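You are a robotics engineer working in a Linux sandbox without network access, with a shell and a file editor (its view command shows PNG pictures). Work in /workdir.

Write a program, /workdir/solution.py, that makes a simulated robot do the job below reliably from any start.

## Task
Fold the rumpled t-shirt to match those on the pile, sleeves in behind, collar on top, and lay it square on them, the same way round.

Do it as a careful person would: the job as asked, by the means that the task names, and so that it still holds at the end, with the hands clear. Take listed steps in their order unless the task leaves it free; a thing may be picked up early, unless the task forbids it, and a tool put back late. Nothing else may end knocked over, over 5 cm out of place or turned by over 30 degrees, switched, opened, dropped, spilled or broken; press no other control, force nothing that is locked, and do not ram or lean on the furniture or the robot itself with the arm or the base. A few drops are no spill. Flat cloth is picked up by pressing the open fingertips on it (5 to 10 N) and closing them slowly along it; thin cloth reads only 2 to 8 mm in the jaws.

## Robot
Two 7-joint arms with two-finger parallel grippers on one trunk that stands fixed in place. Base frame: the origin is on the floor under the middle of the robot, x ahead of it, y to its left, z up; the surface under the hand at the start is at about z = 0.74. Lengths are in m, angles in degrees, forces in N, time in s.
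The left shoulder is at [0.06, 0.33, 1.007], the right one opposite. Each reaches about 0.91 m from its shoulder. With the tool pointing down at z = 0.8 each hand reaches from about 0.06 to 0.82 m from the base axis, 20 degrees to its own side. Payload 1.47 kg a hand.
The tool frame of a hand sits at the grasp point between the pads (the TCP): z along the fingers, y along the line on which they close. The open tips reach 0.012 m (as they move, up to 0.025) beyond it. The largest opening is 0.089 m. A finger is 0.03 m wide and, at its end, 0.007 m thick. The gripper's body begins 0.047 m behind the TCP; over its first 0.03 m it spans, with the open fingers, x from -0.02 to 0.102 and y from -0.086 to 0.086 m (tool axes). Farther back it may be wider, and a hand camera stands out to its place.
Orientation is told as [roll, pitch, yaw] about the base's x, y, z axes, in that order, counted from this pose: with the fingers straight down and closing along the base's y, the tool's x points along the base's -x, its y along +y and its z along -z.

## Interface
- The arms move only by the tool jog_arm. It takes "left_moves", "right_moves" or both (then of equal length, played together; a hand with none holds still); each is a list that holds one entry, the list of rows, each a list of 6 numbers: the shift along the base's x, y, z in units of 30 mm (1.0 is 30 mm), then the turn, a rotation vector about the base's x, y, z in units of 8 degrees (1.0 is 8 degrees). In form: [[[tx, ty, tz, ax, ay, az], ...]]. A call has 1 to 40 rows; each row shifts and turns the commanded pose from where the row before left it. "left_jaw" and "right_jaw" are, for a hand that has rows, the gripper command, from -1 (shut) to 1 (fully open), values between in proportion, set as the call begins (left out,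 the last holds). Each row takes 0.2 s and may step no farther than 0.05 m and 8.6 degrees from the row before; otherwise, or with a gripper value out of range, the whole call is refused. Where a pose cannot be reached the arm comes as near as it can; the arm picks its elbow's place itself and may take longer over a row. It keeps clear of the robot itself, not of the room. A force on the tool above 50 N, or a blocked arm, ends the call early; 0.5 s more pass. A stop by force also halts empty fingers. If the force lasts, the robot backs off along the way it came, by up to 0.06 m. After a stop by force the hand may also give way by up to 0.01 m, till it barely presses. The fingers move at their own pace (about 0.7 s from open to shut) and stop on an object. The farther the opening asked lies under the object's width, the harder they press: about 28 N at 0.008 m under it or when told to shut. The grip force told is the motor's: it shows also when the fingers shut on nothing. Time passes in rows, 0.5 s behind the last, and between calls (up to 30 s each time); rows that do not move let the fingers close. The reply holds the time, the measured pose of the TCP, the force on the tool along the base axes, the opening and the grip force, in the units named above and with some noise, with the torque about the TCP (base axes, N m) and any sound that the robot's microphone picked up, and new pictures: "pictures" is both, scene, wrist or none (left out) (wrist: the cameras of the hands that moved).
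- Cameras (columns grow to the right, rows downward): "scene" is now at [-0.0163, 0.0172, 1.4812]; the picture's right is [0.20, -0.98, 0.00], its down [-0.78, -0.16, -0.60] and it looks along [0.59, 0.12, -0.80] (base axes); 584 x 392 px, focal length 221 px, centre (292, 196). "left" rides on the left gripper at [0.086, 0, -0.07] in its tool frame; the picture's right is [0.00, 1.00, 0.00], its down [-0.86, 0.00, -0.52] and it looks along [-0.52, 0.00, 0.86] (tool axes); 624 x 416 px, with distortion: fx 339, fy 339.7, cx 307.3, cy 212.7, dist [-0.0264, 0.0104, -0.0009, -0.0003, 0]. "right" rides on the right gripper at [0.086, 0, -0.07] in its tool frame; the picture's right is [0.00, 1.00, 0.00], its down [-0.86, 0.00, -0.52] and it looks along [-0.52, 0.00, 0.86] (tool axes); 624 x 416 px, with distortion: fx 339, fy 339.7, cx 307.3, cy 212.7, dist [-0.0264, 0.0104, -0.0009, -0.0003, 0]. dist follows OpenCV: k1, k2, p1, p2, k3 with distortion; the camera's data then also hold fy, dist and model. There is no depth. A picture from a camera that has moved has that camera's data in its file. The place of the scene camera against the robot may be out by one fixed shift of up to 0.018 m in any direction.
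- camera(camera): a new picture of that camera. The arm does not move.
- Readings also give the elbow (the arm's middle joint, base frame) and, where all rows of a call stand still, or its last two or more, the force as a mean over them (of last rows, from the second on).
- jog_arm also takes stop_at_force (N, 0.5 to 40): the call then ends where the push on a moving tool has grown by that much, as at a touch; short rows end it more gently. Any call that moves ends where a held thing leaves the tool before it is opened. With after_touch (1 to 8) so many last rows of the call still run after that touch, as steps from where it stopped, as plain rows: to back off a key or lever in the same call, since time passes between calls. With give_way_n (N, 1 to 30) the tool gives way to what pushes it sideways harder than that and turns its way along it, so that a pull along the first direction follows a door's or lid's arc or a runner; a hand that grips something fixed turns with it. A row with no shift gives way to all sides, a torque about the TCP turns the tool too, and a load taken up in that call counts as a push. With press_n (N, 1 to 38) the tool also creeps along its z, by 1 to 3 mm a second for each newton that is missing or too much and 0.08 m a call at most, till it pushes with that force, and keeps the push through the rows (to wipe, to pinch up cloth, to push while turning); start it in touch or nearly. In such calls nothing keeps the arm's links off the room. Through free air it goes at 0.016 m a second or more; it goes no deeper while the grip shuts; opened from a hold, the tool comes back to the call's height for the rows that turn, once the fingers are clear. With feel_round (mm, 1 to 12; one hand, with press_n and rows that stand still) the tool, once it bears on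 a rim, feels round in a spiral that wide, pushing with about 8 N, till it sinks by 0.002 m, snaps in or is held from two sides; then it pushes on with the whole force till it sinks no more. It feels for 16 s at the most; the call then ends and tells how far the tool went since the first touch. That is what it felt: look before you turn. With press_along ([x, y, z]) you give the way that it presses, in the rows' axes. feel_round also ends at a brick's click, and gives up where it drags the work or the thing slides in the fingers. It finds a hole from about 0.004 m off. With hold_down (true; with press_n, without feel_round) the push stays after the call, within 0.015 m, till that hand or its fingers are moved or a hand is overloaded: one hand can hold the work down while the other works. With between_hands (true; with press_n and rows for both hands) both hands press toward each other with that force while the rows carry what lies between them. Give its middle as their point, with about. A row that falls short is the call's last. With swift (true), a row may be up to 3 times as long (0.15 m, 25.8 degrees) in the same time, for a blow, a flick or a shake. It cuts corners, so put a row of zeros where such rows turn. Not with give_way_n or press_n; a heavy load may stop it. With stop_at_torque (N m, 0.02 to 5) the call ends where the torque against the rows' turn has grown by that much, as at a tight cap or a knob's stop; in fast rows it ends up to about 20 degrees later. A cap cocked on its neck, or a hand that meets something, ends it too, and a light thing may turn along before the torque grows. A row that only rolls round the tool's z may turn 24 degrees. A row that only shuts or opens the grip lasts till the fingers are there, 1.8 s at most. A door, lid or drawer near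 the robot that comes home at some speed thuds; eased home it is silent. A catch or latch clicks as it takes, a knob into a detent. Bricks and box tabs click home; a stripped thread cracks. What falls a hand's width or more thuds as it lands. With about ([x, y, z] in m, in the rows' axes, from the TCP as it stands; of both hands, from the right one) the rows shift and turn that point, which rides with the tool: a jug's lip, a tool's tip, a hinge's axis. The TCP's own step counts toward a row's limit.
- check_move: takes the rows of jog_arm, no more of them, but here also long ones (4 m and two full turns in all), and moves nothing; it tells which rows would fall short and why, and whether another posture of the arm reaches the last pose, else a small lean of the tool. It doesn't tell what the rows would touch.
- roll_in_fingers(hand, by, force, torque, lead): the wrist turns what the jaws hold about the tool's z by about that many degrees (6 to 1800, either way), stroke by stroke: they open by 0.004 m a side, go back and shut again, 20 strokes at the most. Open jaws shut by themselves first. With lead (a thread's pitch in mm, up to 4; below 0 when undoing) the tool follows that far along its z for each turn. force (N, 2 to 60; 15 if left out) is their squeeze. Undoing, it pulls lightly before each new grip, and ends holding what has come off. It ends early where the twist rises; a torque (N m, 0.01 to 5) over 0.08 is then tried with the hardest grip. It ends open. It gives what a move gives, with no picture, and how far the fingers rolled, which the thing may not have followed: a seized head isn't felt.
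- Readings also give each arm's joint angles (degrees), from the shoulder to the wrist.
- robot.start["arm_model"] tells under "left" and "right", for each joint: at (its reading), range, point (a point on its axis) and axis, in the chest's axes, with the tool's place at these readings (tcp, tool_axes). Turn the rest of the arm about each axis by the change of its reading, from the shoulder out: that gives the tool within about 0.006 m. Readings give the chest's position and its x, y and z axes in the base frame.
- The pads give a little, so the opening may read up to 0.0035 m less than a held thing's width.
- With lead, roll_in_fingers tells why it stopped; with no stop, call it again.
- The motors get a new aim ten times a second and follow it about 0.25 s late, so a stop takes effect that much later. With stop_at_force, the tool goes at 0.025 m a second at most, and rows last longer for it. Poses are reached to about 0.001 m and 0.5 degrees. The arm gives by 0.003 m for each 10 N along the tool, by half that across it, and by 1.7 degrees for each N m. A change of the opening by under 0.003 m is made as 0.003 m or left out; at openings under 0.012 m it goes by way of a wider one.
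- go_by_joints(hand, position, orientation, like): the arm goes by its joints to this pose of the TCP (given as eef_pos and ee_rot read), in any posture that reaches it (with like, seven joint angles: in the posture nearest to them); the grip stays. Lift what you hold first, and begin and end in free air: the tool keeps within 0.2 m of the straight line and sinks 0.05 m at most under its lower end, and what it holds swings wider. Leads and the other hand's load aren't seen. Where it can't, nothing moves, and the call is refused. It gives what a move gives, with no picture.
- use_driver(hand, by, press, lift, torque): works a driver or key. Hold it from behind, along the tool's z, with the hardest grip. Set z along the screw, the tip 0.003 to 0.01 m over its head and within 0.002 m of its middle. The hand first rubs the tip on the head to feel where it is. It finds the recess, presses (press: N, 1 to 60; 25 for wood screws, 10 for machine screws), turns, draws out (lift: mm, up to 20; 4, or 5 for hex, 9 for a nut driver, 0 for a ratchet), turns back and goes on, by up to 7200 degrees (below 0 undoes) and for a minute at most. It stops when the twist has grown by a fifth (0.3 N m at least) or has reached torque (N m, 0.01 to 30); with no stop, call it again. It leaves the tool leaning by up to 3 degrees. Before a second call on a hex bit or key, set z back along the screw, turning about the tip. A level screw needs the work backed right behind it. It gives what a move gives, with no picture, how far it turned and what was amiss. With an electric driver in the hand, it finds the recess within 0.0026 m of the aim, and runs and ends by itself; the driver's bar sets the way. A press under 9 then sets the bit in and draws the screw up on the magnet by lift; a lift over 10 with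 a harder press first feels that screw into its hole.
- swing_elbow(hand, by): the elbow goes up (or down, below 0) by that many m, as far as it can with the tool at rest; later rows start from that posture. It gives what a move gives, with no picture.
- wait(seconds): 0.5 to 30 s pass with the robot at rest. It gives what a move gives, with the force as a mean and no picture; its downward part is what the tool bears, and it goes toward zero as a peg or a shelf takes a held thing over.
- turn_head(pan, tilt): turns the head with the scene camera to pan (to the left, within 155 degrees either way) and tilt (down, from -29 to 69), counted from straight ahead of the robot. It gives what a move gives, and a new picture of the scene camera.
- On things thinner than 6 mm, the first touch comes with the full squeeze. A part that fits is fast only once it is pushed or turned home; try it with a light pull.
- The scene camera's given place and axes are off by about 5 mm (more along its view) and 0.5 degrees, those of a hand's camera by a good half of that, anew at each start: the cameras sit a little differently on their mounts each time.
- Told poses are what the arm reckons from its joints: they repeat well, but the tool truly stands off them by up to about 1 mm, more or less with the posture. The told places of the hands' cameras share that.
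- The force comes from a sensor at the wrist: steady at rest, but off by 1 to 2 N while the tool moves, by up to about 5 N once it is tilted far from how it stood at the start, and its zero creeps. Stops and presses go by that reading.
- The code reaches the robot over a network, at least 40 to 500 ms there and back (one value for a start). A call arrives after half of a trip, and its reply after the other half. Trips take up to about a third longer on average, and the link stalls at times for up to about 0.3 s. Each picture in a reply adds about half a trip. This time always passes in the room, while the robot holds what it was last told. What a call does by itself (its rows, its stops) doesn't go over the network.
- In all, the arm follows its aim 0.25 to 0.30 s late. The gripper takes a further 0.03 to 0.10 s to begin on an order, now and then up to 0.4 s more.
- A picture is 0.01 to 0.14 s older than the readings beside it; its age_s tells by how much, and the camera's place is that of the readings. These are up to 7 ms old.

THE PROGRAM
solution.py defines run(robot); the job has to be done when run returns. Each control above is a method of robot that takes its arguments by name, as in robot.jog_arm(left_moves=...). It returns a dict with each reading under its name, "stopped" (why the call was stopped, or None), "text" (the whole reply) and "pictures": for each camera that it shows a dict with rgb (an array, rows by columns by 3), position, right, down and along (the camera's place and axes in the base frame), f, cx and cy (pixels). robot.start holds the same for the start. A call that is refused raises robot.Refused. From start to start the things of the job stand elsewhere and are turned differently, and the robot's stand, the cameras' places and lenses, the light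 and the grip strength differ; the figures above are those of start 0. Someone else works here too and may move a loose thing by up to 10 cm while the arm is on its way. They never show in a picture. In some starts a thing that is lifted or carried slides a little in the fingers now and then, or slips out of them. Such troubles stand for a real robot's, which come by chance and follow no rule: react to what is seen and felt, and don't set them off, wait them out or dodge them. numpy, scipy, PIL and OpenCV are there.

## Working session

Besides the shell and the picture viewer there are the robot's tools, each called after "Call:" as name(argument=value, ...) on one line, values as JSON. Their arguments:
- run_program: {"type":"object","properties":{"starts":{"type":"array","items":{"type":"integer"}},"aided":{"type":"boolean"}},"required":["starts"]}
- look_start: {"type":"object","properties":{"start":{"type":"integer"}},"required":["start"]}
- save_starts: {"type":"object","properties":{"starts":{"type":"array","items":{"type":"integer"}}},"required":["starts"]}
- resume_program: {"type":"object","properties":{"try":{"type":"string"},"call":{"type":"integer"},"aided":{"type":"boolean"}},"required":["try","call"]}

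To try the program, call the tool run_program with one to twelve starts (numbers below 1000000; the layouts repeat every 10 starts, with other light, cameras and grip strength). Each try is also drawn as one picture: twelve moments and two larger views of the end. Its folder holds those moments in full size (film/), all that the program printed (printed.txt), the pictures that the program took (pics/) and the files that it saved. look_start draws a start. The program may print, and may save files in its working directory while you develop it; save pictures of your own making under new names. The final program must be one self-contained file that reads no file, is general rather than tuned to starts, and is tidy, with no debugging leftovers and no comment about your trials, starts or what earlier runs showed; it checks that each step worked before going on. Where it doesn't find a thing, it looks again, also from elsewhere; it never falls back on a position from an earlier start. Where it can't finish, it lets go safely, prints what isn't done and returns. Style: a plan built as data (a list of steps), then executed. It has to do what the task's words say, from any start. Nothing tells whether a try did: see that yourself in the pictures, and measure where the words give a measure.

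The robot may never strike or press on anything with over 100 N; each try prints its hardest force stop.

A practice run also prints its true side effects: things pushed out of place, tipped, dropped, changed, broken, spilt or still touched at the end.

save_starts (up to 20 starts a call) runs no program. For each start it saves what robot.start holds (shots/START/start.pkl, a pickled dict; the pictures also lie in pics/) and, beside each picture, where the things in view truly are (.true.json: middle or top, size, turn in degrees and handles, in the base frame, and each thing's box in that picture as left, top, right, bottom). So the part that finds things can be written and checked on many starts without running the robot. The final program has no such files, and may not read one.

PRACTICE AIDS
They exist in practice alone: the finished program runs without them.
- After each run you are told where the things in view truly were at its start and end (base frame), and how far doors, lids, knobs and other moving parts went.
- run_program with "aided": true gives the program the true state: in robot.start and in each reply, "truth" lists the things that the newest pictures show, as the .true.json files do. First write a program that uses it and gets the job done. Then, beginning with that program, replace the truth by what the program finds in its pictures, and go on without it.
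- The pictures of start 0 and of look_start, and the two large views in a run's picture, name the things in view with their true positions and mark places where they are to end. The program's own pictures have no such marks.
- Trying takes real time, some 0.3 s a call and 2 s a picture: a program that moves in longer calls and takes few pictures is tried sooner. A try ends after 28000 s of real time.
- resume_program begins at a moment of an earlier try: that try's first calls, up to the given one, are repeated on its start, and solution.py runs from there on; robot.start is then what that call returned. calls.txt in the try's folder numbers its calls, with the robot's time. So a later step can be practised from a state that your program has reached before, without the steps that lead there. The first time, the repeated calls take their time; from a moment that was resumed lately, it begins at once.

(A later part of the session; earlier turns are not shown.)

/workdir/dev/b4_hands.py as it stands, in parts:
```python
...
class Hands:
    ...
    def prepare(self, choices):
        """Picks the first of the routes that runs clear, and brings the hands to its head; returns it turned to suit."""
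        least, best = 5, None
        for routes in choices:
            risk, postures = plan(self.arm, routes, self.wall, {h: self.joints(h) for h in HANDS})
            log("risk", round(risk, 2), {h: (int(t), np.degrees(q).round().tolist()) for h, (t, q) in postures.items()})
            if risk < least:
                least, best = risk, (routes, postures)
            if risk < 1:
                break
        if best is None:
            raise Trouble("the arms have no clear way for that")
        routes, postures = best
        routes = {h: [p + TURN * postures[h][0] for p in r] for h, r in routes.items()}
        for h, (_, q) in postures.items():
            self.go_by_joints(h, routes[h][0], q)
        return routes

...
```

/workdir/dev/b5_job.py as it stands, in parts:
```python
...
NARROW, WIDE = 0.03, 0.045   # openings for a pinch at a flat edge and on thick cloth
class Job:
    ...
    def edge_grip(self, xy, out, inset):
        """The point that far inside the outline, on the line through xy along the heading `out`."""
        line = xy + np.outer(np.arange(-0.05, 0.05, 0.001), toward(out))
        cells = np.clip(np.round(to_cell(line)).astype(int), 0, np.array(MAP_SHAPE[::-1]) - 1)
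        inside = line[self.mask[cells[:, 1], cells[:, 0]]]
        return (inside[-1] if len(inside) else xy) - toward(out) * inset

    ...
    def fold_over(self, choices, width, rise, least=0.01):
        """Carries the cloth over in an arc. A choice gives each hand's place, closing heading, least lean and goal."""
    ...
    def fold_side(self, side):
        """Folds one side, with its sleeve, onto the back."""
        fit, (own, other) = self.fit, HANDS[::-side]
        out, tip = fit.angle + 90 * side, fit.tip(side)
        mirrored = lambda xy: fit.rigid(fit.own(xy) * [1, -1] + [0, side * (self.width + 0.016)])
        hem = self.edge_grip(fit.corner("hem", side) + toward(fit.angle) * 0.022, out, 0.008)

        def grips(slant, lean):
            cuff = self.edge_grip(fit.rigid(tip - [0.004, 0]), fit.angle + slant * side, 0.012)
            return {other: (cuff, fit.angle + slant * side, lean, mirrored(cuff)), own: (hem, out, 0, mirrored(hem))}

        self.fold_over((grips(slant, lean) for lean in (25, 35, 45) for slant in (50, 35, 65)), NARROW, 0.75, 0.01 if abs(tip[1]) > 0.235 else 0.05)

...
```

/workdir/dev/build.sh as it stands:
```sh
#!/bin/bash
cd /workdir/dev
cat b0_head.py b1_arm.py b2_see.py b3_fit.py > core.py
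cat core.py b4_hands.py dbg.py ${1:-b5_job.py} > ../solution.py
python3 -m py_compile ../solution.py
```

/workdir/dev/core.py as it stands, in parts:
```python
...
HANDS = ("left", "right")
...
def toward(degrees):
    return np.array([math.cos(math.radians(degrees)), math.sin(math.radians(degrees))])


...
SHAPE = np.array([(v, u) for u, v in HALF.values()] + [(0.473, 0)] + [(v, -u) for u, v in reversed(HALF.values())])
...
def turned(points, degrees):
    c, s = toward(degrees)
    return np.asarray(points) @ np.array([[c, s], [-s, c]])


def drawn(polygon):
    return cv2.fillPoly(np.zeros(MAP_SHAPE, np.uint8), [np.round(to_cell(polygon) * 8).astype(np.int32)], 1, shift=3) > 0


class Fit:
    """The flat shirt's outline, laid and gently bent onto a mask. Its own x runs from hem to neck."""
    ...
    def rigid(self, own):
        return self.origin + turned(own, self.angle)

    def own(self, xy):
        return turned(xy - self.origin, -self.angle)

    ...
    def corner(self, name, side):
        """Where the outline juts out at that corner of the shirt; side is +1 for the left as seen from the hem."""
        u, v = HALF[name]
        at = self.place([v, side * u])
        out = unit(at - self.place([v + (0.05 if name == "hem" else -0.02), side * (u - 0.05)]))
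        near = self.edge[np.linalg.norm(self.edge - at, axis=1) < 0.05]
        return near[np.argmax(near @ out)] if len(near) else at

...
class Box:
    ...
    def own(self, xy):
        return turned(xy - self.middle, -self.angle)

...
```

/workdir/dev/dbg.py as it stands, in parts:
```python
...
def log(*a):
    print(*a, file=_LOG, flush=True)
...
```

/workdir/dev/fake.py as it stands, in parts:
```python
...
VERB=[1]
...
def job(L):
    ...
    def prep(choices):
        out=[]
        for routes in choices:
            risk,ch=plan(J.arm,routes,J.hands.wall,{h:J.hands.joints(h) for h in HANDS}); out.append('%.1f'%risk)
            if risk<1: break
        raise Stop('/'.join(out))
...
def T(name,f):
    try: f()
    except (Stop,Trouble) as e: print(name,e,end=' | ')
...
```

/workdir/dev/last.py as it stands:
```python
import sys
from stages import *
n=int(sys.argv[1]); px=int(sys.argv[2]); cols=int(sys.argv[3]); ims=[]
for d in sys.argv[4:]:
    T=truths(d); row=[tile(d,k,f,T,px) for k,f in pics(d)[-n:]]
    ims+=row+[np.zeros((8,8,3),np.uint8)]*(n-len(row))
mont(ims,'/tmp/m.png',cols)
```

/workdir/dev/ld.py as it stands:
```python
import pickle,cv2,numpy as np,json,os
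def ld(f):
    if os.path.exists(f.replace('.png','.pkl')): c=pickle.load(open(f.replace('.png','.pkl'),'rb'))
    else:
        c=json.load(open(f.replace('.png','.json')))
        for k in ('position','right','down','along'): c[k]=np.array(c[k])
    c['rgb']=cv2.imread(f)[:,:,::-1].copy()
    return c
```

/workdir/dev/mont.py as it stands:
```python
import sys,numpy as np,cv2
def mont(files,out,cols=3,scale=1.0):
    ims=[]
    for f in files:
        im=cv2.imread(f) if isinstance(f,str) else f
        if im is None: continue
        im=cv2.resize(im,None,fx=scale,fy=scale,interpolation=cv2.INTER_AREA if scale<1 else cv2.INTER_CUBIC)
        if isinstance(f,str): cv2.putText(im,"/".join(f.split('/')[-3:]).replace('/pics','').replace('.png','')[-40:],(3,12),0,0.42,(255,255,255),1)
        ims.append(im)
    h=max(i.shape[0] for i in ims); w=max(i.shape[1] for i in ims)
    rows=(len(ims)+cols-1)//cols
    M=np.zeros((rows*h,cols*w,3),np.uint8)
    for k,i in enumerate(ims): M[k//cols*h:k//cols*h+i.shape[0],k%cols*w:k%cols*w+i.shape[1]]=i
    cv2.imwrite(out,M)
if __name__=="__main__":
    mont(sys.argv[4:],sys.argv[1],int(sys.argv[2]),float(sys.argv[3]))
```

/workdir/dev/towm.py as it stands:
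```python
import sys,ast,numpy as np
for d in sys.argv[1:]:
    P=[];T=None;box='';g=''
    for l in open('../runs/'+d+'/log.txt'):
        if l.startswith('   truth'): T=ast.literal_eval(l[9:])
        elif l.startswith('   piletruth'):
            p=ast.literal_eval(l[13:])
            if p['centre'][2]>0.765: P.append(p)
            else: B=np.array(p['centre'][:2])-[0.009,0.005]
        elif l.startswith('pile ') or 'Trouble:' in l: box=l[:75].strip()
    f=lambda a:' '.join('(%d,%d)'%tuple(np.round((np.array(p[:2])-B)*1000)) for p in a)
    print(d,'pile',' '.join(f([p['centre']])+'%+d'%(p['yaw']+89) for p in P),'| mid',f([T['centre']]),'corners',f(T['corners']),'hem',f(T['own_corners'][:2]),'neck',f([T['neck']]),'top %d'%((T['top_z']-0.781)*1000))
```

```bash
cd /workdir/dev; cat > fk2.py <<'EOF'
from fake import *
VERB[0]=0
def fs(self,side,swap,up,slant,lean):
    fit, (own, other) = self.fit, HANDS[::-side]
    if swap: own,other=other,own
    out, tip = fit.angle + 90 * side, fit.tip(side)
    mirrored = lambda xy: fit.rigid(fit.own(xy) * [1, -1] + [0, side * (self.width + 0.016)])
    hem = self.edge_grip(fit.corner("hem", side) + toward(fit.angle) * up, out, 0.008)
    cuff = self.edge_grip(fit.rigid(tip - [0.004, 0]), fit.angle + slant * side, 0.012)
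    self.fold_over([{other: (cuff, fit.angle + slant * side, lean, mirrored(cuff)), own: (hem, out, 0, mirrored(hem))}], NARROW, 0.75)
for L in (1,0,6,7,2,5,9):
    J=job(L); c=J.centre; n=min(max(J.bench.front+0.025,0.3),0.405)-0.015
    for a in (0,-8,8):
        J.mask=mask=drawn(turned(SHAPE-[0.24,0],180+a)+[n+0.24,c]); J.fit=Fit(mask,180)
        for side in (-1,1):
            if a*side<0: continue
            print('L',L,a,side,end=' : ')
            for swap,up,slant,lean in ((0,.022,50,25),(0,.05,50,25),(0,.08,50,25),(0,.11,50,25),(1,.022,70,0),(1,.05,70,0),(1,.08,70,0),(1,.11,70,0)):
                T('',lambda:fs(J,side,swap,up,slant,lean))
            print()
EOF
python3 fk2.py
```

```text
L 1 0 -1 :  4.2 |  2.7 |  2.1 |  1.6 |  170.5 |  156.8 |  122.7 |  86.3 | 
L 1 0 1 :  9.0 |  3.0 |  2.3 |  1.8 |  160.5 |  152.0 |  4.6 |  4.3 | 
L 1 -8 -1 :  6.8 |  5.8 |  4.9 |  3.9 |  151.3 |  138.9 |  105.1 |  70.5 | 
L 1 8 1 :  111.0 |  7.2 |  5.6 |  4.2 |  169.7 |  126.2 |  98.9 |  2.4 | 
L 0 0 -1 :  1.3 |  0.6 |  0.0 |  0.0 |  109.1 |  75.0 |  35.5 |  2.5 | 
L 0 0 1 :  1.3 |  0.6 |  0.0 |  0.0 |  178.0 |  143.9 |  110.1 |  2.7 | 
L 0 -8 -1 :  4.6 |  4.0 |  2.7 |  1.9 |  98.3 |  62.8 |  25.0 |  0.3 | 
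L 0 8 1 :  5.6 |  4.1 |  2.8 |  1.9 |  162.0 |  129.0 |  83.2 |  0.6 | 
L 6 0 -1 :  1.7 |  1.8 |  0.6 |  0.0 |  154.1 |  123.7 |  85.0 |  53.9 | 
L 6 0 1 :  1.2 |  0.8 |  0.3 |  0.1 |  148.2 |  2.4 |  2.5 |  2.5 | 
L 6 -8 -1 :  5.4 |  4.6 |  3.6 |  2.8 |  132.2 |  105.3 |  63.3 |  30.5 | 
L 6 8 1 :  6.1 |  4.9 |  3.7 |  2.5 |  116.6 |  0.3 |  0.4 |  0.7 | 
L 7 0 -1 :  0.0 |  0.0 |  0.0 |  0.0 |  91.3 |  58.4 |  21.0 |  0.0 | 
L 7 0 1 :  0.0 |  0.0 |  0.0 |  0.0 |  0.6 |  0.4 |  0.3 |  0.7 | 
L 7 -8 -1 :  2.2 |  2.9 |  1.1 |  0.0 |  71.7 |  46.4 |  15.8 |  0.0 | 
L 7 8 1 :  1.4 |  0.8 |  0.4 |  0.0 |  0.1 |  0.0 |  0.0 |  0.0 | 
L 2 0 -1 :  2.4 |  2.4 |  2.4 |  2.4 |  0.0 |  0.0 |  0.0 |  0.0 | 
L 2 0 1 :  0.0 |  0.0 |  0.0 |  0.0 |  0.0 |  0.0 |  0.0 |  0.0 | 
L 2 -8 -1 :  0.7 |  0.0 |  0.0 |  0.0 |  0.0 |  0.0 |  0.0 |  0.0 | 
L 2 8 1 :  0.7 |  0.0 |  0.0 |  0.0 |  0.0 |  0.0 |  0.0 |  0.0 | 
L 5 0 -1 :  0.0 |  0.0 |  0.0 |  0.0 |  0.0 |  0.4 |  0.4 |  0.6 | 
L 5 0 1 :  0.0 |  0.0 |  0.0 |  0.0 |  146.9 |  118.3 |  0.0 |  0.2 | 
L 5 -8 -1 :  1.1 |  0.4 |  0.0 |  0.0 |  0.0 |  0.0 |  0.0 |  0.0 | 
L 5 8 1 :  1.9 |  0.9 |  1.0 |  0.0 |  106.5 |  95.4 |  60.7 |  0.0 | 
L 9 0 -1 :  0.0 |  0.0 |  0.0 |  0.0 |  0.0 |  0.0 |  0.0 |  0.0 | 
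L 9 0 1 :  0.0 |  0.0 |  0.0 |  0.0 |  116.2 |  86.8 |  0.0 |  0.0 | 
L 9 -8 -1 :  0.0 |  0.0 |  0.0 |  0.0 |  0.0 |  0.0 |  0.0 |  0.0 | 
L 9 8 1 :  1.0 |  1.1 |  0.0 |  0.0 |  93.4 |  62.4 |  0.0 |  0.0 | 
```

```bash
cd /workdir/dev; python3 - <<'EOF'
s=open('b5_job.py').read()
s=s.replace('''        hem = self.edge_grip(fit.corner("hem", side) + toward(fit.angle) * 0.022, out, 0.008)

        def grips(slant, lean):
''','''
        def grips(up, slant, lean):
            hem = self.edge_grip(fit.corner("hem", side) + toward(fit.angle) * up, out, 0.008)
''')
s=s.replace('''        self.fold_over((grips(slant, lean) for lean in (25, 35, 45) for slant in (50, 35, 65)), NARROW''','''        choices = (grips(up, *cuff) for up in (0.022, 0.05, 0.08) for cuff in ((50, 25), (50, 35), (35, 35)))
        self.fold_over(choices, NARROW''')
open('b5_job.py','w').write(s)
EOF
sed -i 's/if risk < 1:/if risk < 1.5:/' b4_hands.py; sed -i 's/if risk<1: break/if risk<1.5: break/' fake.py; ./build.sh; python3 fake.py | sed -E 's/(re)?hem 0.0 \| //g; s/(draw|sweep|unroll|up) 0.0 \| //g' | head -12
```

```text
L 1
left 4.5/1.4 | right 10.4/10.4/6.4/3.4/7.3/0.0 | tow 0.9 | 
left 8.7/7.7/7.9/6.8/6.0/6.0/5.1/4.8/5.0 | right 0.0 | tow 0.9 | 
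left 0.3 | right 120.8/120.5/120.5/8.1/7.4/5.3/5.9/5.5/4.1 | tow 1.0 | 
4
L 0
left 1.3 | right 1.3 | tow 0.0 | 
left 5.0/5.2/5.0/4.4/4.1/3.9/3.4/3.0/3.1 | right 0.0 | tow 0.8 | 
left 0.0 | right 6.2/45.7/5.0/4.5/44.6/3.9/3.5/43.5/3.2 | tow 0.0 | 
3
L 7
left 0.0 | right 0.0 | tow 0.1 | 
```

Call:
run_program(starts=[0,1,2,3,4,5,6,7,8,9,10,11], aided=true)

```text
start 0: the program ran to its end; ended at 573 s after 215 calls; force stops 0; side effects: none; picture: runs/024_start0/film.png
truly, at the start (base frame, m): rumpled orange t-shirt middle [0.573, 0.05, 0.766], its own corners (two of the hem, then the upper outer ends) [[0.518, 0.026, 0.746], [0.544, 0.074, 0.742], [0.583, 0.017, 0.741], [0.57, 0.196, 0.747]], the middle of its top edge [0.612, 0.089, 0.742], 20% lying open; red plug middle [0.598, -0.35, 0.746], turned -90.0 degrees
truly, at the end (base frame, m): rumpled orange t-shirt middle [0.559, 0.531, 0.791], its own corners (two of the hem, then the upper outer ends) [[0.678, 0.623, 0.756], [0.7, 0.513, 0.764], [0.513, 0.554, 0.787], [0.557, 0.526, 0.798]], the middle of its top edge [0.656, 0.537, 0.789], 29% lying open; folded orange t-shirt middle [0.537, 0.539, 0.771], turned -73.0 degrees; folded orange t-shirt middle [0.563, 0.515, 0.75], turned -90.0 degrees

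start 1: the program ran to its end; ended at 327 s after 127 calls; force stops 0; side effects: none; picture: runs/024_start1/film.png
truly, at the start (base frame, m): rumpled orange t-shirt middle [0.662, 0.251, 0.766], its own corners (two of the hem, then the upper outer ends) [[0.611, 0.22, 0.746], [0.63, 0.27, 0.742], [0.677, 0.22, 0.741], [0.637, 0.395, 0.747]], the middle of its top edge [0.695, 0.295, 0.742], 20% lying open
truly, at the end (base frame, m): rumpled orange t-shirt middle [0.612, 0.624, 0.793], its own corners (two of the hem, then the upper outer ends) [[0.716, 0.68, 0.774], [0.735, 0.595, 0.759], [0.575, 0.647, 0.787], [0.641, 0.602, 0.805]], the middle of its top edge [0.723, 0.62, 0.782], 26% lying open; folded orange t-shirt middle [0.584, 0.641, 0.771], turned -76.0 degrees; folded orange t-shirt middle [0.611, 0.616, 0.75], turned -90.0 degrees

start 2: the program ran to its end; ended at 466 s after 194 calls; force stops 0; side effects: none; picture: runs/024_start2/film.png
truly, at the start (base frame, m): rumpled orange t-shirt middle [0.518, 0.03, 0.766], its own corners (two of the hem, then the upper outer ends) [[0.46, 0.019, 0.746], [0.494, 0.059, 0.742], [0.521, -0.004, 0.741], [0.545, 0.174, 0.747]], the middle of its top edge [0.565, 0.06, 0.742], 20% lying open; red plug middle [0.498, -0.35, 0.746], turned -90.0 degrees; folded orange t-shirt middle [0.454, 0.507, 0.771], turned -89.0 degrees; folded orange t-shirt middle [0.463, 0.512, 0.75], turned -91.0 degrees
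truly, at the end (base frame, m): rumpled orange t-shirt middle [0.518, -0.055, 0.746], its own corners (two of the hem, then the upper outer ends) [[0.658, 0.146, 0.766], [0.709, -0.166, 0.75], [0.443, -0.273, 0.749], [0.385, 0.153, 0.741]], the middle of its top edge [0.32, -0.117, 0.742], 79% lying open

start 3: the program ran to its end; ended at 526 s after 213 calls; force stops 0; side effects: none; picture: runs/024_start3/film.png
truly, at the start (base frame, m): rumpled orange t-shirt middle [0.525, 0.011, 0.766], its own corners (two of the hem, then the upper outer ends) [[0.471, -0.014, 0.746], [0.495, 0.034, 0.742], [0.536, -0.022, 0.741], [0.517, 0.157, 0.747]], the middle of its top edge [0.563, 0.051, 0.742], 21% lying open; folded orange t-shirt middle [0.454, 0.407, 0.771], turned -89.0 degrees; red plug middle [0.498, -0.45, 0.746], turned -90.0 degrees; folded orange t-shirt middle [0.463, 0.412, 0.75], turned -91.0 degrees
truly, at the end (base frame, m): rumpled orange t-shirt middle [0.465, 0.393, 0.789], its own corners (two of the hem, then the upper outer ends) [[0.597, 0.423, 0.769], [0.586, 0.305, 0.759], [0.459, 0.356, 0.786], [0.487, 0.411, 0.786]], the middle of its top edge [0.558, 0.362, 0.789], 28% lying open; folded orange t-shirt middle [0.447, 0.423, 0.771], turned -84.0 degrees; folded orange t-shirt middle [0.463, 0.413, 0.75], turned -91.0 degrees

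start 4: the program ran to its end; ended at 573 s after 238 calls; force stops 0; side effects: none; picture: runs/024_start4/film.png
truly, at the start (base frame, m): rumpled orange t-shirt middle [0.633, 0.122, 0.766], its own corners (two of the hem, then the upper outer ends) [[0.581, 0.092, 0.746], [0.601, 0.142, 0.742], [0.647, 0.09, 0.741], [0.613, 0.267, 0.747]], the middle of its top edge [0.667, 0.165, 0.742], 20% lying open; red plug middle [0.598, -0.35, 0.746], turned -90.0 degrees; folded orange t-shirt middle [0.554, 0.507, 0.771], turned -89.0 degrees
truly, at the end (base frame, m): rumpled orange t-shirt middle [0.488, -0.035, 0.746], its own corners (two of the hem, then the upper outer ends) [[0.373, -0.183, 0.741], [0.528, -0.131, 0.754], [0.393, 0.222, 0.755], [0.746, -0.112, 0.749]], the middle of its top edge [0.602, 0.134, 0.742], 67% lying open

start 5: the program ran to its end; ended at 329 s after 121 calls; force stops 0; side effects: none; picture: runs/024_start5/film.png
truly, at the start (base frame, m): rumpled orange t-shirt middle [0.476, -0.044, 0.766], its own corners (two of the hem, then the upper outer ends) [[0.417, -0.043, 0.746], [0.459, -0.011, 0.742], [0.472, -0.079, 0.741], [0.534, 0.09, 0.747]], the middle of its top edge [0.528, -0.025, 0.742], 20% lying open; folded orange t-shirt middle [0.504, 0.357, 0.771], turned -89.0 degrees
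truly, at the end (base frame, m): rumpled orange t-shirt middle [0.513, 0.343, 0.789], its own corners (two of the hem, then the upper outer ends) [[0.637, 0.408, 0.775], [0.635, 0.282, 0.769], [0.542, 0.369, 0.786], [0.522, 0.297, 0.795]], the middle of its top edge [0.612, 0.362, 0.79], 28% lying open; folded orange t-shirt middle [0.497, 0.37, 0.771], turned -84.0 degrees; folded orange t-shirt middle [0.512, 0.364, 0.75], turned -91.0 degrees

start 6: the program ran to its end; ended at 419 s after 188 calls; force stops 0; side effects: none; picture: runs/024_start6/film.png
truly, at the start (base frame, m): rumpled orange t-shirt middle [0.624, 0.22, 0.766], its own corners (two of the hem, then the upper outer ends) [[0.583, 0.176, 0.746], [0.588, 0.23, 0.742], [0.646, 0.193, 0.741], [0.563, 0.353, 0.747]], the middle of its top edge [0.645, 0.271, 0.742], 20% lying open; folded orange t-shirt middle [0.555, 0.607, 0.771], turned -89.0 degrees; folded orange t-shirt middle [0.563, 0.612, 0.75], turned -91.0 degrees; red plug middle [0.598, -0.25, 0.746], turned -90.0 degrees
truly, at the end (base frame, m): rumpled orange t-shirt middle [0.591, 0.103, 0.747], its own corners (two of the hem, then the upper outer ends) [[0.766, 0.276, 0.762], [0.747, -0.05, 0.75], [0.495, -0.157, 0.746], [0.52, 0.289, 0.741]], the middle of its top edge [0.407, 0.102, 0.742], 76% lying open

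start 7: the program ran to its end; ended at 403 s after 176 calls; force stops 0; side effects: none; picture: runs/024_start7/film.png
truly, at the start (base frame, m): rumpled orange t-shirt middle [0.564, 0.233, 0.766], its own corners (two of the hem, then the upper outer ends) [[0.506, 0.22, 0.746], [0.54, 0.261, 0.742], [0.568, 0.198, 0.741], [0.59, 0.376, 0.747]], the middle of its top edge [0.61, 0.263, 0.742], 20% lying open; red plug middle [0.548, -0.25, 0.746], turned -90.0 degrees
truly, at the end (base frame, m): rumpled orange t-shirt middle [0.497, 0.147, 0.745], its own corners (two of the hem, then the upper outer ends) [[0.763, 0.283, 0.749], [0.722, -0.039, 0.748], [0.351, -0.101, 0.745], [0.425, 0.341, 0.76]], the middle of its top edge [0.3, 0.183, 0.742], 89% lying open

start 8: the program ran to its end; ended at 569 s after 234 calls; force stops 0; side effects: none; picture: runs/024_start8/film.png
truly, at the start (base frame, m): rumpled orange t-shirt middle [0.574, 0.21, 0.766], its own corners (two of the hem, then the upper outer ends) [[0.532, 0.168, 0.746], [0.539, 0.222, 0.742], [0.596, 0.183, 0.741], [0.519, 0.345, 0.747]], the middle of its top edge [0.597, 0.26, 0.742], 21% lying open; red plug middle [0.548, -0.25, 0.746], turned -90.0 degrees; folded orange t-shirt middle [0.505, 0.607, 0.771], turned -89.0 degrees; folded orange t-shirt middle [0.513, 0.612, 0.75], turned -91.0 degrees
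truly, at the end (base frame, m): rumpled orange t-shirt middle [0.454, 0.2, 0.746], its own corners (two of the hem, then the upper outer ends) [[0.721, 0.338, 0.742], [0.662, 0.008, 0.742], [0.347, -0.03, 0.746], [0.316, 0.378, 0.754]], the middle of its top edge [0.403, 0.23, 0.746], 74% lying open

start 9: the program ran to its end; ended at 355 s after 145 calls; force stops 0; side effects: none; picture: runs/024_start9/film.png
truly, at the start (base frame, m): rumpled orange t-shirt middle [0.473, -0.092, 0.766], its own corners (two of the hem, then the upper outer ends) [[0.42, -0.121, 0.746], [0.442, -0.071, 0.742], [0.486, -0.125, 0.741], [0.457, 0.053, 0.747]], the middle of its top edge [0.508, -0.051, 0.742], 20% lying open; folded orange t-shirt middle [0.404, 0.357, 0.771], turned -89.0 degrees; red plug middle [0.448, -0.5, 0.746], turned -90.0 degrees; folded orange t-shirt middle [0.413, 0.362, 0.75], turned -91.0 degrees
truly, at the end (base frame, m): rumpled orange t-shirt middle [0.41, 0.362, 0.79], its own corners (two of the hem, then the upper outer ends) [[0.526, 0.428, 0.778], [0.531, 0.297, 0.764], [0.433, 0.385, 0.786], [0.431, 0.324, 0.79]], the middle of its top edge [0.515, 0.369, 0.787], 28% lying open; folded orange t-shirt middle [0.39, 0.381, 0.771], turned -84.0 degrees; folded orange t-shirt middle [0.411, 0.365, 0.75], turned -91.0 degrees

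start 10: the program ran to its end; ended at 547 s after 238 calls; force stops 0; side effects: none; picture: runs/024_start10/film.png
truly, at the start (base frame, m): rumpled orange t-shirt middle [0.573, 0.05, 0.766], its own corners (two of the hem, then the upper outer ends) [[0.518, 0.026, 0.746], [0.544, 0.074, 0.742], [0.583, 0.017, 0.741], [0.57, 0.196, 0.747]], the middle of its top edge [0.612, 0.089, 0.742], 20% lying open; red plug middle [0.598, -0.35, 0.746], turned -90.0 degrees; folded orange t-shirt middle [0.555, 0.507, 0.771], turned -89.0 degrees
truly, at the end (base frame, m): rumpled orange t-shirt middle [0.637, 0.022, 0.745], its own corners (two of the hem, then the upper outer ends) [[0.741, 0.153, 0.746], [0.781, -0.172, 0.763], [0.49, -0.174, 0.741], [0.544, 0.286, 0.748]], the middle of its top edge [0.424, 0.043, 0.742], 83% lying open

start 11: the program ran to its end; ended at 391 s after 170 calls; force stops 0; side effects: none; picture: runs/024_start11/film.png
truly, at the start (base frame, m): rumpled orange t-shirt middle [0.662, 0.251, 0.766], its own corners (two of the hem, then the upper outer ends) [[0.611, 0.22, 0.746], [0.63, 0.27, 0.742], [0.677, 0.22, 0.741], [0.637, 0.395, 0.747]], the middle of its top edge [0.695, 0.295, 0.742], 20% lying open; folded orange t-shirt middle [0.604, 0.607, 0.771], turned -89.0 degrees; red plug middle [0.648, -0.25, 0.746], turned -90.0 degrees; folded orange t-shirt middle [0.613, 0.612, 0.75], turned -91.0 degrees
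truly, at the end (base frame, m): rumpled orange t-shirt middle [0.62, 0.627, 0.792], its own corners (two of the hem, then the upper outer ends) [[0.733, 0.691, 0.772], [0.752, 0.553, 0.786], [0.657, 0.659, 0.786], [0.656, 0.587, 0.792]], the middle of its top edge [0.729, 0.651, 0.781], 28% lying open; folded orange t-shirt middle [0.592, 0.63, 0.771], turned -78.0 degrees; folded orange t-shirt middle [0.612, 0.615, 0.75], turned -90.0 degrees
```

```bash
cd /workdir/dev; cat > story.py <<'EOF'
"""compact story of a run"""
import sys,re,ast,numpy as np
from metrics import tips
AB={'spread the':'OPEN','draw out':'DRAW','lay it face':'LAY','stroke':'SWEEP','turn out':'TURN','fold the left':'L','fold the right':'R','fold the collar':'COL','lay it on':'TOW'}
for d in sys.argv[1:]:
    s=d.split('start')[-1]+':'; n=0; last=None; seen=set()
    for l in open(d+'/log.txt',errors='replace'):
        l=l.rstrip()
        if l[:1].isdigit():
            n=int(l.split()[0])
            m=re.search(r'stop stopped in row \d+ \((\w)\w+ hand\): (.{30})',l)
            if m and 'changed' not in l: s+=' !%s:%s'%m.groups()
        elif l.startswith('   truth'): last=ast.literal_eval(l[9:])
        elif l.startswith('STEP'): s+=' |'+next((v for k,v in AB.items() if l[5:].startswith(k)),l[5:])+'@%d'%n; seen=set()
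        elif l.startswith(('TROUBLE','MISSED','AFRESH','END','ERR')) or 'Error' in l: s+=' '+l[:48].replace('the ','')
        else:
            k=l.split(' ')[0]
            if k in seen: continue
            seen.add(k)
            if k=='flat':
                v=[float(x) for x in re.findall(r'-?\d+\.?\d*',l)]; s+=' b%d c%d t%d/%d'%(v[0]*1000,v[1],-v[5]*1000,v[3]*1000)
            elif k=='fit': m=re.search(r'\] (\S+) miss.*overlap (\S+)',l); s+=' a%d o%s'%(float(m[1])%360,m[2][2:4])
            elif k=='hem': s+=' h%d'%(float(l[4:])*1000)
            elif k=='side': s+=' j%d d%d'%tuple(float(x)*1000 for x in re.findall(r'-?\d+\.\d*',l))
    print(s)
EOF
python3 story.py ../runs/024_start{0,1,2,3,4,5,6,7,8,9,10,11}; python3 stages.py 16 120 4,20 ../runs/024_start{0,1,2,3,4,5,6,7,8,9,10,11}
```

```text
0: a157 o20 h191 |OPEN@8 a76 o48 h193 |OPEN@22 a79 o79 h337 |LAY@36 a178 o86 h356 b63 c32 t248/227 |LAY@53 a177 o84 h344 b64 c21 t201/219 |LAY@70 a178 o84 h352 b64 c21 t206/220 AFRESH lay it face down |OPEN@87 a50 o51 h130 |OPEN@101 a181 o73 h340 b138 c34 t228/246 |LAY@115 a179 o92 h338 b7 c6 t209/211 |SWEEP@132 a178 o88 h339 b39 c45 t209/245 |TURN@149 a171 o77 j81 d108 h339 b36 c43 t246/254 |L@169 a177 o90 j4 d11 |R@181 a177 o89 j-2 d14 |COL@193 !l:the held thing left the tool;  TROUBLE a move ended early (stopped in row 16 (l |TOW@205 END None
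1: a142 o20 h134 |OPEN@8 a68 o50 h199 |OPEN@22 a78 o79 h326 |DRAW@36 a84 o78 h311 |LAY@46 a180 o89 h346 b8 c36 t213/217 |SWEEP@63 a175 o77 j101 d31 h346 b5 c17 t266/264 |L@80 a181 o96 j6 d7 |R@92 a180 o88 j-2 d18 |COL@104 |TOW@117 END None
2: a235 o20 h163 |OPEN@7 a79 o49 h189 |OPEN@22 a81 o78 h341 |DRAW@37 a75 o78 h329 |LAY@47 a180 o89 h344 b41 c27 t222/255 |SWEEP@64 a180 o89 h346 b47 c22 t233/257 |TURN@78 a163 o79 j59 d104 h342 b68 c67 t187/252 AFRESH fold left side in |LAY@100 a179 o88 h348 b41 c22 t199/207 |SWEEP@117 a179 o81 h350 b87 c89 t222/229 j71 d108 AFRESH fold left side in |LAY@135 a179 o87 h346 b45 c18 t207/216 |SWEEP@152 a180 o87 h346 b52 c12 t218/220 |TURN@170 a186 o76 j70 d107 h335 b99 c52 t227/217 AFRESH fold left side in END fold left side in
3: a75 o19 h168 |OPEN@9 a78 o47 h178 |OPEN@24 a80 o78 h330 |LAY@39 a180 o92 h348 b13 c36 t212/236 |SWEEP@56 a178 o85 h322 b76 c106 t231/257 j72 d108 AFRESH fold left side in |LAY@74 a180 o92 h340 b17 c20 t212/212 |SWEEP@91 a181 o86 h338 b55 c67 t209/227 j58 d108 AFRESH fold left side in |LAY@109 a179 o93 h348 b3 c6 t216/216 |SWEEP@126 a178 o91 h339 b27 c34 t221/232 |TURN@144 a179 o80 j61 d93 h338 b54 c33 t226/217 |L@166 a184 o88 j5 d21 |R@179 a186 o92 j6 d14 |COL@191 |TOW@203 END None
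4: a140 o19 h119 |OPEN@9 a77 o47 h188 |OPEN@23 a79 o85 h344 |DRAW@37 a83 o88 h340 |LAY@47 a176 o84 h350 b60 c45 t212/217 |LAY@64 a179 o83 h356 b61 c35 t211/219 |LAY@81 a178 o83 h354 b69 c28 t209/220 AFRESH lay it face down |OPEN@98 a310 o50 h128 |OPEN@112 a178 o71 h350 |OPEN@126 a70 o84 h245 |OPEN@140 a290 o64 h201 |OPEN@154 a179 o71 h336 |OPEN@168 a290 o78 h211 AFRESH spread shirt out |OPEN@182 a179 o62 h240 |OPEN@196 a180 o71 h332 |OPEN@210 a67 o77 h205 |OPEN@224 END spread shirt out
5: a113 o19 h190 |OPEN@9 a68 o46 h180 |OPEN@24 a83 o80 h338 |LAY@39 a176 o91 h344 b8 c13 t238/206 |SWEEP@56 a175 o75 j94 d107 h338 b29 c45 t256/258 |L@74 a179 o91 j7 d20 |R@87 a179 o90 j0 d14 |COL@99 |TOW@111 END None
6: a105 o20 h139 |OPEN@9 a68 o50 h171 |OPEN@24 a77 o92 h335 |LAY@39 a179 o87 h340 b46 c35 t215/227 |SWEEP@56 a180 o88 h340 b60 c25 t229/264 |TURN@74 a166 o78 j48 d109 h341 b67 c27 t186/255 AFRESH fold left side in |LAY@96 a179 o87 h348 b40 c12 t219/230 |SWEEP@113 a180 o88 h344 b57 c8 t225/266 |TURN@131 a166 o78 j55 d109 h340 b74 c42 t191/257 AFRESH fold left side in |LAY@153 a180 o87 h348 b54 c15 t215/239 |SWEEP@170 a182 o76 h336 b145 c82 t221/258 j73 d109 AFRESH fold left side in END fold left side in
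7: a234 o18 h160 |OPEN@9 a66 o48 h183 |OPEN@24 a79 o81 h346 |DRAW@39 a81 o81 h348 |LAY@49 a178 o92 h338 b13 c7 t239/221 |SWEEP@66 a179 o85 h341 b72 c87 t242/252 j79 d107 AFRESH fold left side in |LAY@84 a177 o91 h340 b8 c15 t194/200 |SWEEP@101 a180 o82 h338 b86 c66 t208/248 j62 d108 AFRESH fold left side in |LAY@119 a179 o91 h346 b6 c16 t196/206 |SWEEP@136 a181 o83 h336 b84 c64 t235/250 |TURN@154 a171 o77 j77 d-3 h334 b48 c49 t230/256 AFRESH fold left side in END fold left side in
8: a104 o20 h127 |OPEN@9 a69 o48 h164 |OPEN@24 a80 o93 h340 |LAY@39 a178 o88 h340 b68 c25 t265/261 |LAY@56 a179 o84 h338 b71 c25 t205/207 |LAY@73 a179 o84 h340 b71 c20 t204/214 AFRESH lay it face down |OPEN@90 a292 o49 h128 |OPEN@105 a71 o72 h272 |OPEN@120 a177 o74 h329 |DRAW@135 a181 o74 h326 |LAY@147 TROUBLE arms have no clear way for that a180 o74 h328 |LAY@150 TROUBLE arms have no clear way for that a180 o75 h328 |LAY@153 TROUBLE arms have no clear way for that a180 o74 h328 AFRESH lay it face down |OPEN@156 a178 o56 h242 |OPEN@171 a76 o85 h262 |OPEN@186 TROUBLE arms have no clear way for that a77 o85 h265 |OPEN@189 a179 o55 h240 |OPEN@204 a74 o73 h186 |OPEN@219 END spread shirt out
9: a140 o20 h144 |OPEN@9 a79 o48 h177 |OPEN@24 a79 o90 h339 |LAY@39 a178 o91 h348 b7 c12 t209/215 |SWEEP@56 a180 o93 h346 b12 c4 t227/251 |TURN@74 a175 o71 j94 d107 h344 b41 c12 t253/257 |L@98 a180 o94 j5 d10 |R@111 a179 o93 j9 d8 |COL@123 |TOW@135 END None
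10: a237 o20 h164 |OPEN@8 a78 o48 h196 |OPEN@22 a80 o85 h334 |DRAW@36 a84 o86 h333 |LAY@46 a177 o88 h344 b49 c24 t251/226 |SWEEP@63 a176 o74 j104 d108 h344 b54 c15 t263/269 |L@76 a181 o90 j3 d108 h276 AFRESH fold left side in |OPEN@88 a186 o54 h248 |OPEN@102 a290 o67 h239 |OPEN@116 a179 o74 h332 b141 c30 t264/260 |LAY@130 a179 o93 h344 |LAY@147 TROUBLE arms have no clear way for that a180 o93 h344 |LAY@148 TROUBLE arms have no clear way for that a179 o93 h342 AFRESH lay it face down |OPEN@149 a66 o52 h144 |OPEN@163 a284 o87 h341 |DRAW@177 a291 o90 h321 |LAY@187 a175 o80 h342 b104 c36 t241/234 |LAY@204 a175 o79 h354 b99 c35 t229/226 |LAY@221 END lay it face down
11: a139 o20 h129 |OPEN@8 a68 o50 h170 |OPEN@22 a76 o88 h311 |DRAW@36 a82 o89 h310 |LAY@46 a184 o86 h301 b35 c115 t194/209 |LAY@63 a180 o88 h308 b22 c78 t201/211 |LAY@80 a180 o87 h318 b24 c39 t201/211 |SWEEP@97 a177 o78 j96 d-17 h318 b21 c33 t259/261 |L@114 a181 o95 j2 d6 |R@126 a180 o93 j-2 d10 |COL@138 |TOW@150 !l:the held thing left the tool;  TROUBLE a move ended early (stopped in row 4 (le |TOW@160 END None
```

View /tmp/m.png

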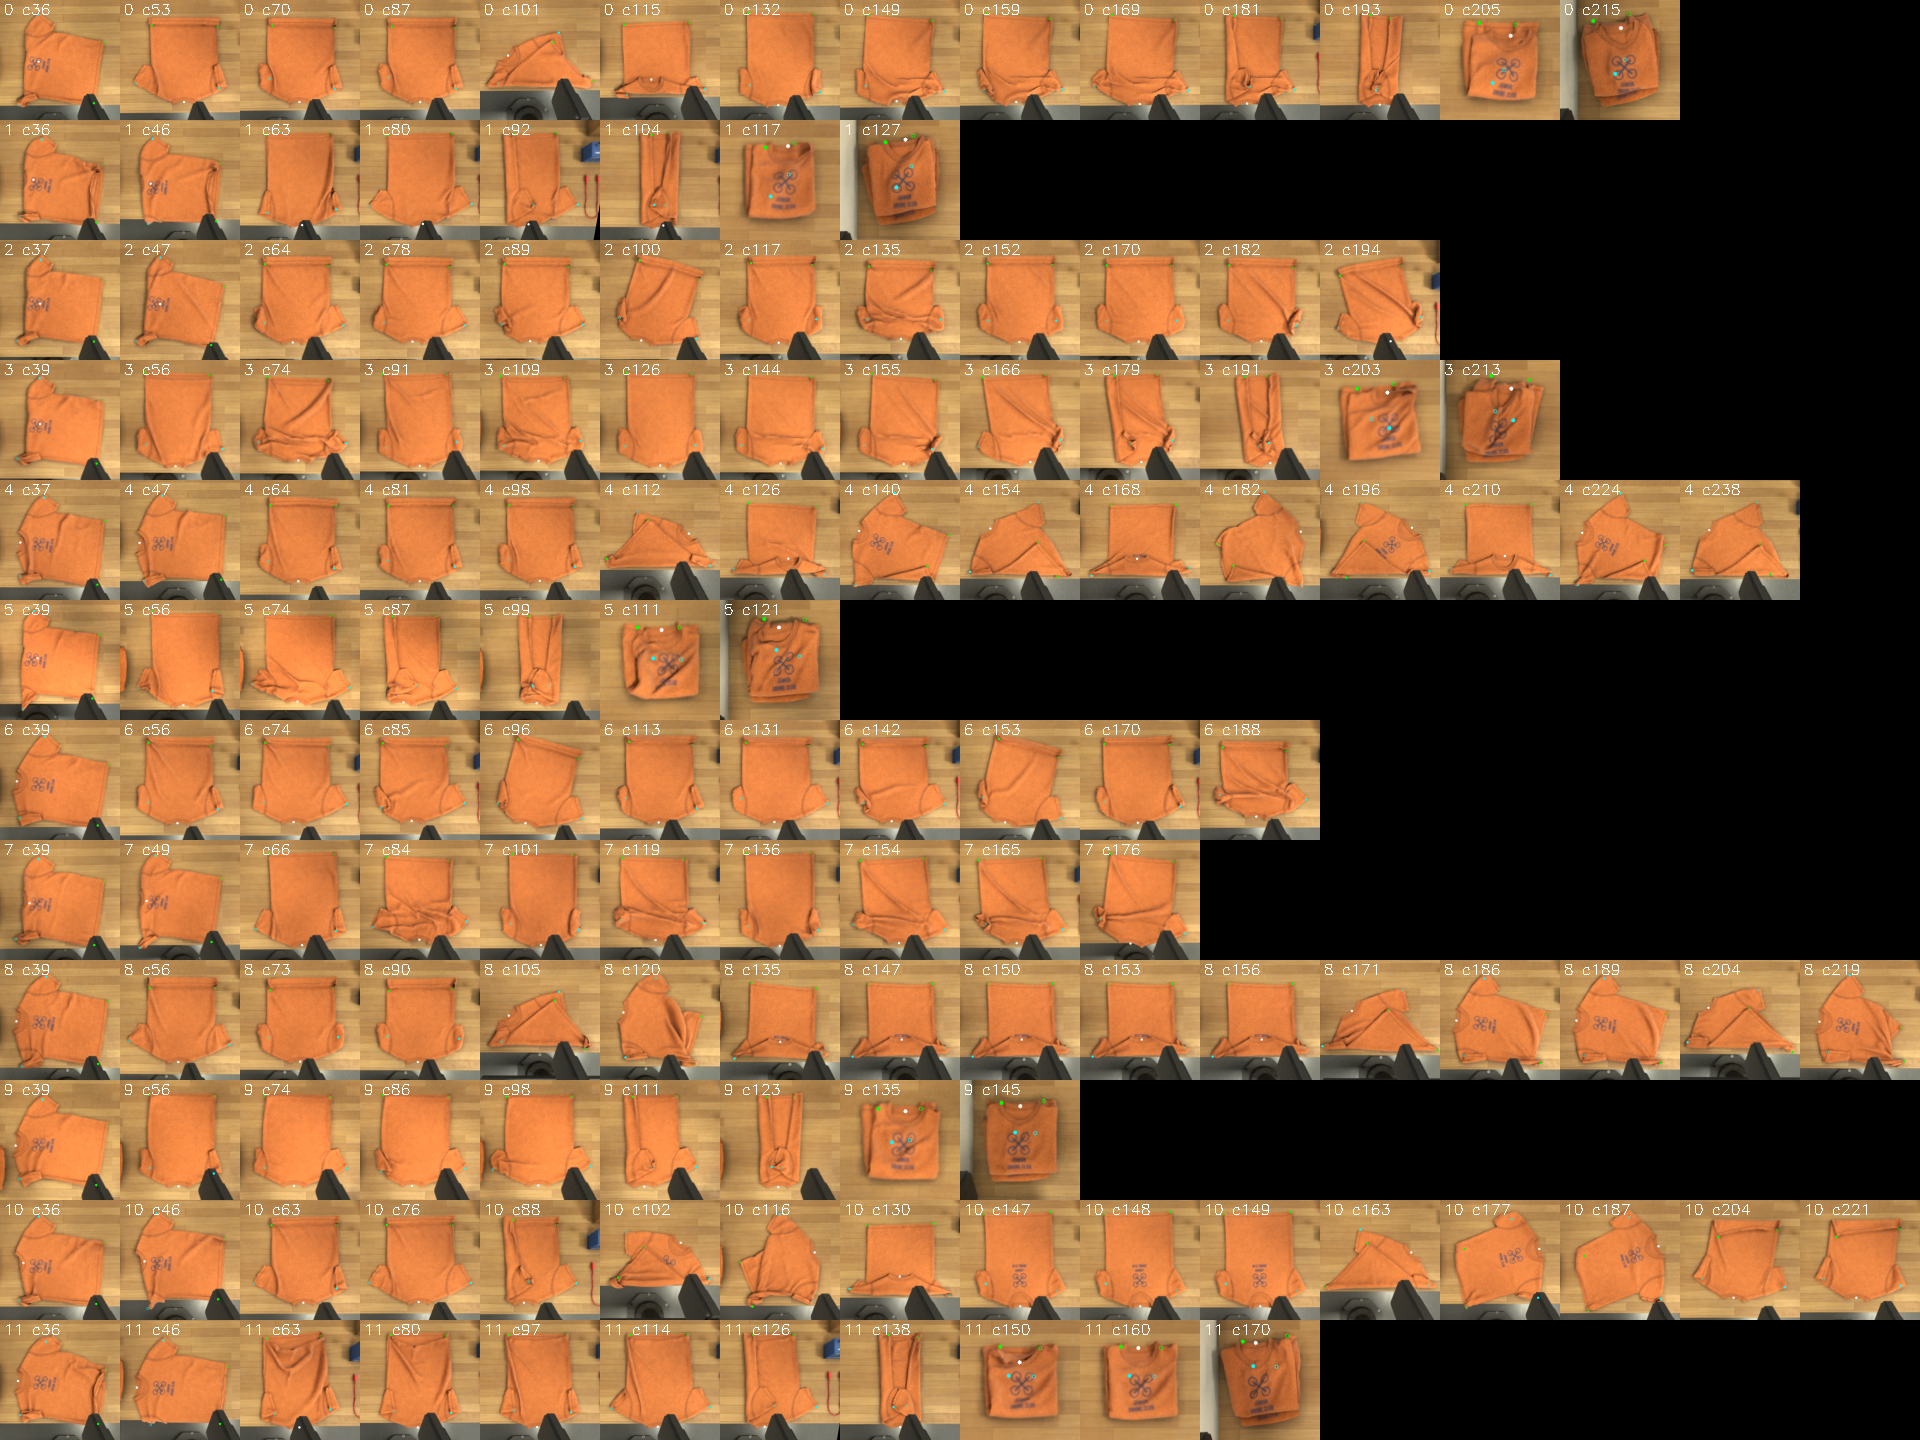

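```bash
cd /workdir/dev; grep -n "def " old_b5_008.py | sed -n '18,60p'; sed -n '/def transport/,/^    def [a-z_]*(/p;/def stack/,/^def /p;/def carry_to/,/^def /p' old_b5_008.py | head -90; grep -h "^variant" ../runs/00[789]_start{0,1,2,3}/log.txt | cut -c1-200
```

```text
134:    def untuck(self, fit, sides):
146:    def tips(self, fit):
152:    def stretch(self, fit, width, inset):
165:    def fold_over(self, grips, closing, goals, width, rise=0.75):
176:    def fold_side(self, fit, side, crease, width, inset):
185:    def fold_up(self, box, width, inset):
190:    def flip(self, box):
203:    def u_turn(self, box, pile):
215:    def twist(self, box, goal, turn):
226:    def side_drag(self, box, pile):
237:    def side_flip(self, box, pile):
250:    def see_pile(self):
261:    def transfer(self, box, pile):
276:def fitlog(f):
281:def boxlog(b):
289:def pinched(J, step, *args):
302:def attempt(robot):
357:def run(robot):
variant {'pinch': (0.03, 0.008), 'drop': 0.045, 'fdrop': 0.04, 'uv': (0.14, 0.36), 'lift': 0.035, 'travel': 0.075, 'way': 0, 'press': 3}
variant {'pinch': (0.03, 0.008), 'slant': 50, 'lean': 25, 'shake': 0, 'untwist': 0, 'back': 0.06, 'rise': 0.55, 'ray': 139, 'high': 0.095}
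variant {'pinch': (0.022, 0.012), 'drop': 0.045, 'fdrop': 0.04, 'uv': (0.15, 0.33), 'lift': 0.035, 'travel': 0.075, 'way': 1, 'press': 3}
variant {'pinch': (0.03, 0.008), 'slant': 50, 'lean': 25, 'shake': 1, 'untwist': 0, 'back': 0.06, 'rise': 0.8, 'ray': 139, 'high': 0.125}
variant {'pinch': (0.03, 0.016), 'drop': 0.045, 'fdrop': 0.04, 'uv': (0.14, 0.36), 'lift': 0.06, 'travel': 0.075, 'way': 2, 'press': 3}
variant {'pinch': (0.03, 0.008), 'slant': 50, 'lean': 25, 'shake': 2, 'untwist': 0, 'back': 0.06, 'rise': 0.55, 'ray': 120, 'high': 0.095}
variant {'pinch': (0.03, 0.008), 'drop': 0.07, 'fdrop': 0.04, 'uv': (0.15, 0.33), 'lift': 0.06, 'travel': 0.075, 'way': 3, 'press': 3}
variant {'pinch': (0.03, 0.008), 'slant': 50, 'lean': 25, 'shake': 0, 'untwist': 1, 'back': 0.06, 'rise': 0.8, 'ray': 120, 'high': 0.125}
```

```bash
cd /workdir/dev; python3 last.py 3 320 6 ../runs/024_start{0,1,3,5,9,11}; python3 towm.py 024_start{0,1,3,5,9,11}; grep -h "^tow " ../runs/024_start{0,1,5,9}/log.txt ../runs/016_start5/log.txt | cut -c1-330
```

```text
024_start0 pile (1,-3)+0 (-17,29)+16 | mid (5,21) corners (-104,100) (-81,-90) (161,-57) (119,151) hem (124,113) (146,3) neck (102,27) top 34
024_start1 pile (2,-4)+0 (-18,30)+13 | mid (10,13) corners (-110,91) (-75,-86) (145,-75) (114,127) hem (114,69) (133,-16) neck (121,9) top 37
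024_start3 pile (0,-1)+0 (-7,15)+5 | mid (11,-15) corners (-93,-105) (124,-152) (147,61) (-76,100) hem (143,15) (132,-103) neck (104,-46) top 44
024_start5 pile (1,-2)+0 (-6,11)+5 | mid (10,-16) corners (-89,92) (-85,-119) (135,-128) (142,82) hem (134,49) (132,-77) neck (109,3) top 44
024_start9 pile (2,-3)+0 (-12,21)+5 | mid (8,2) corners (-99,94) (-92,-103) (138,-99) (126,114) hem (124,68) (129,-63) neck (113,9) top 36
024_start11 pile (1,-3)+0 (-11,20)+11 | mid (17,17) corners (-99,103) (-81,-87) (151,-86) (130,125) hem (130,81) (149,-57) neck (126,41) top 47
tow [[0.597, 0.106, 0.769, 47.28], [0.597, 0.107, 0.79, 47.28], [0.633, 0.226, 0.79, 19.615], [0.667, 0.321, 0.825, 4.684], [0.678, 0.413, 0.855, 0.48], [0.659, 0.504, 0.855, 5.073], [0.59, 0.575, 0.855, 20.652], [0.466, 0.585, 0.82, 49.0]]
tow [[0.677, 0.149, 0.769, 49.359], [0.677, 0.149, 0.79, 49.359], [0.7, 0.275, 0.79, 22.393], [0.727, 0.38, 0.793, 7.571], [0.733, 0.482, 0.855, 3.232], [0.71, 0.582, 0.855, 7.487], [0.639, 0.661, 0.855, 22.175], [0.514, 0.681, 0.82, 49.0]]
tow [[0.595, 0.039, 0.769, 50.41], [0.596, 0.039, 0.79, 50.41], [0.604, 0.136, 0.801, 30.009], [0.613, 0.217, 0.855, 18.144], [0.606, 0.291, 0.855, 14.246], [0.577, 0.36, 0.855, 17.344], [0.516, 0.411, 0.855, 28.164], [0.424, 0.426, 0.82, 47.5]]
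tow [[0.551, 0.049, 0.769, 48.333], [0.551, 0.049, 0.79, 48.333], [0.54, 0.137, 0.802, 34.105], [0.528, 0.216, 0.855, 25.722], [0.506, 0.289, 0.855, 22.959], [0.467, 0.356, 0.855, 25.47], [0.407, 0.407, 0.855, 33.563], [0.323, 0.432, 0.82, 47.5]]
tow [[0.55, 0.046, 0.763, 52.0], [0.55, 0.046, 0.79, 52.0], [0.575, 0.152, 0.795, 26.9], [0.599, 0.234, 0.85, 12.693], [0.601, 0.31, 0.85, 8.262], [0.577, 0.381, 0.85, 11.948], [0.513, 0.433, 0.85, 25.048], [0.408, 0.438, 0.82, 49.0]]
```

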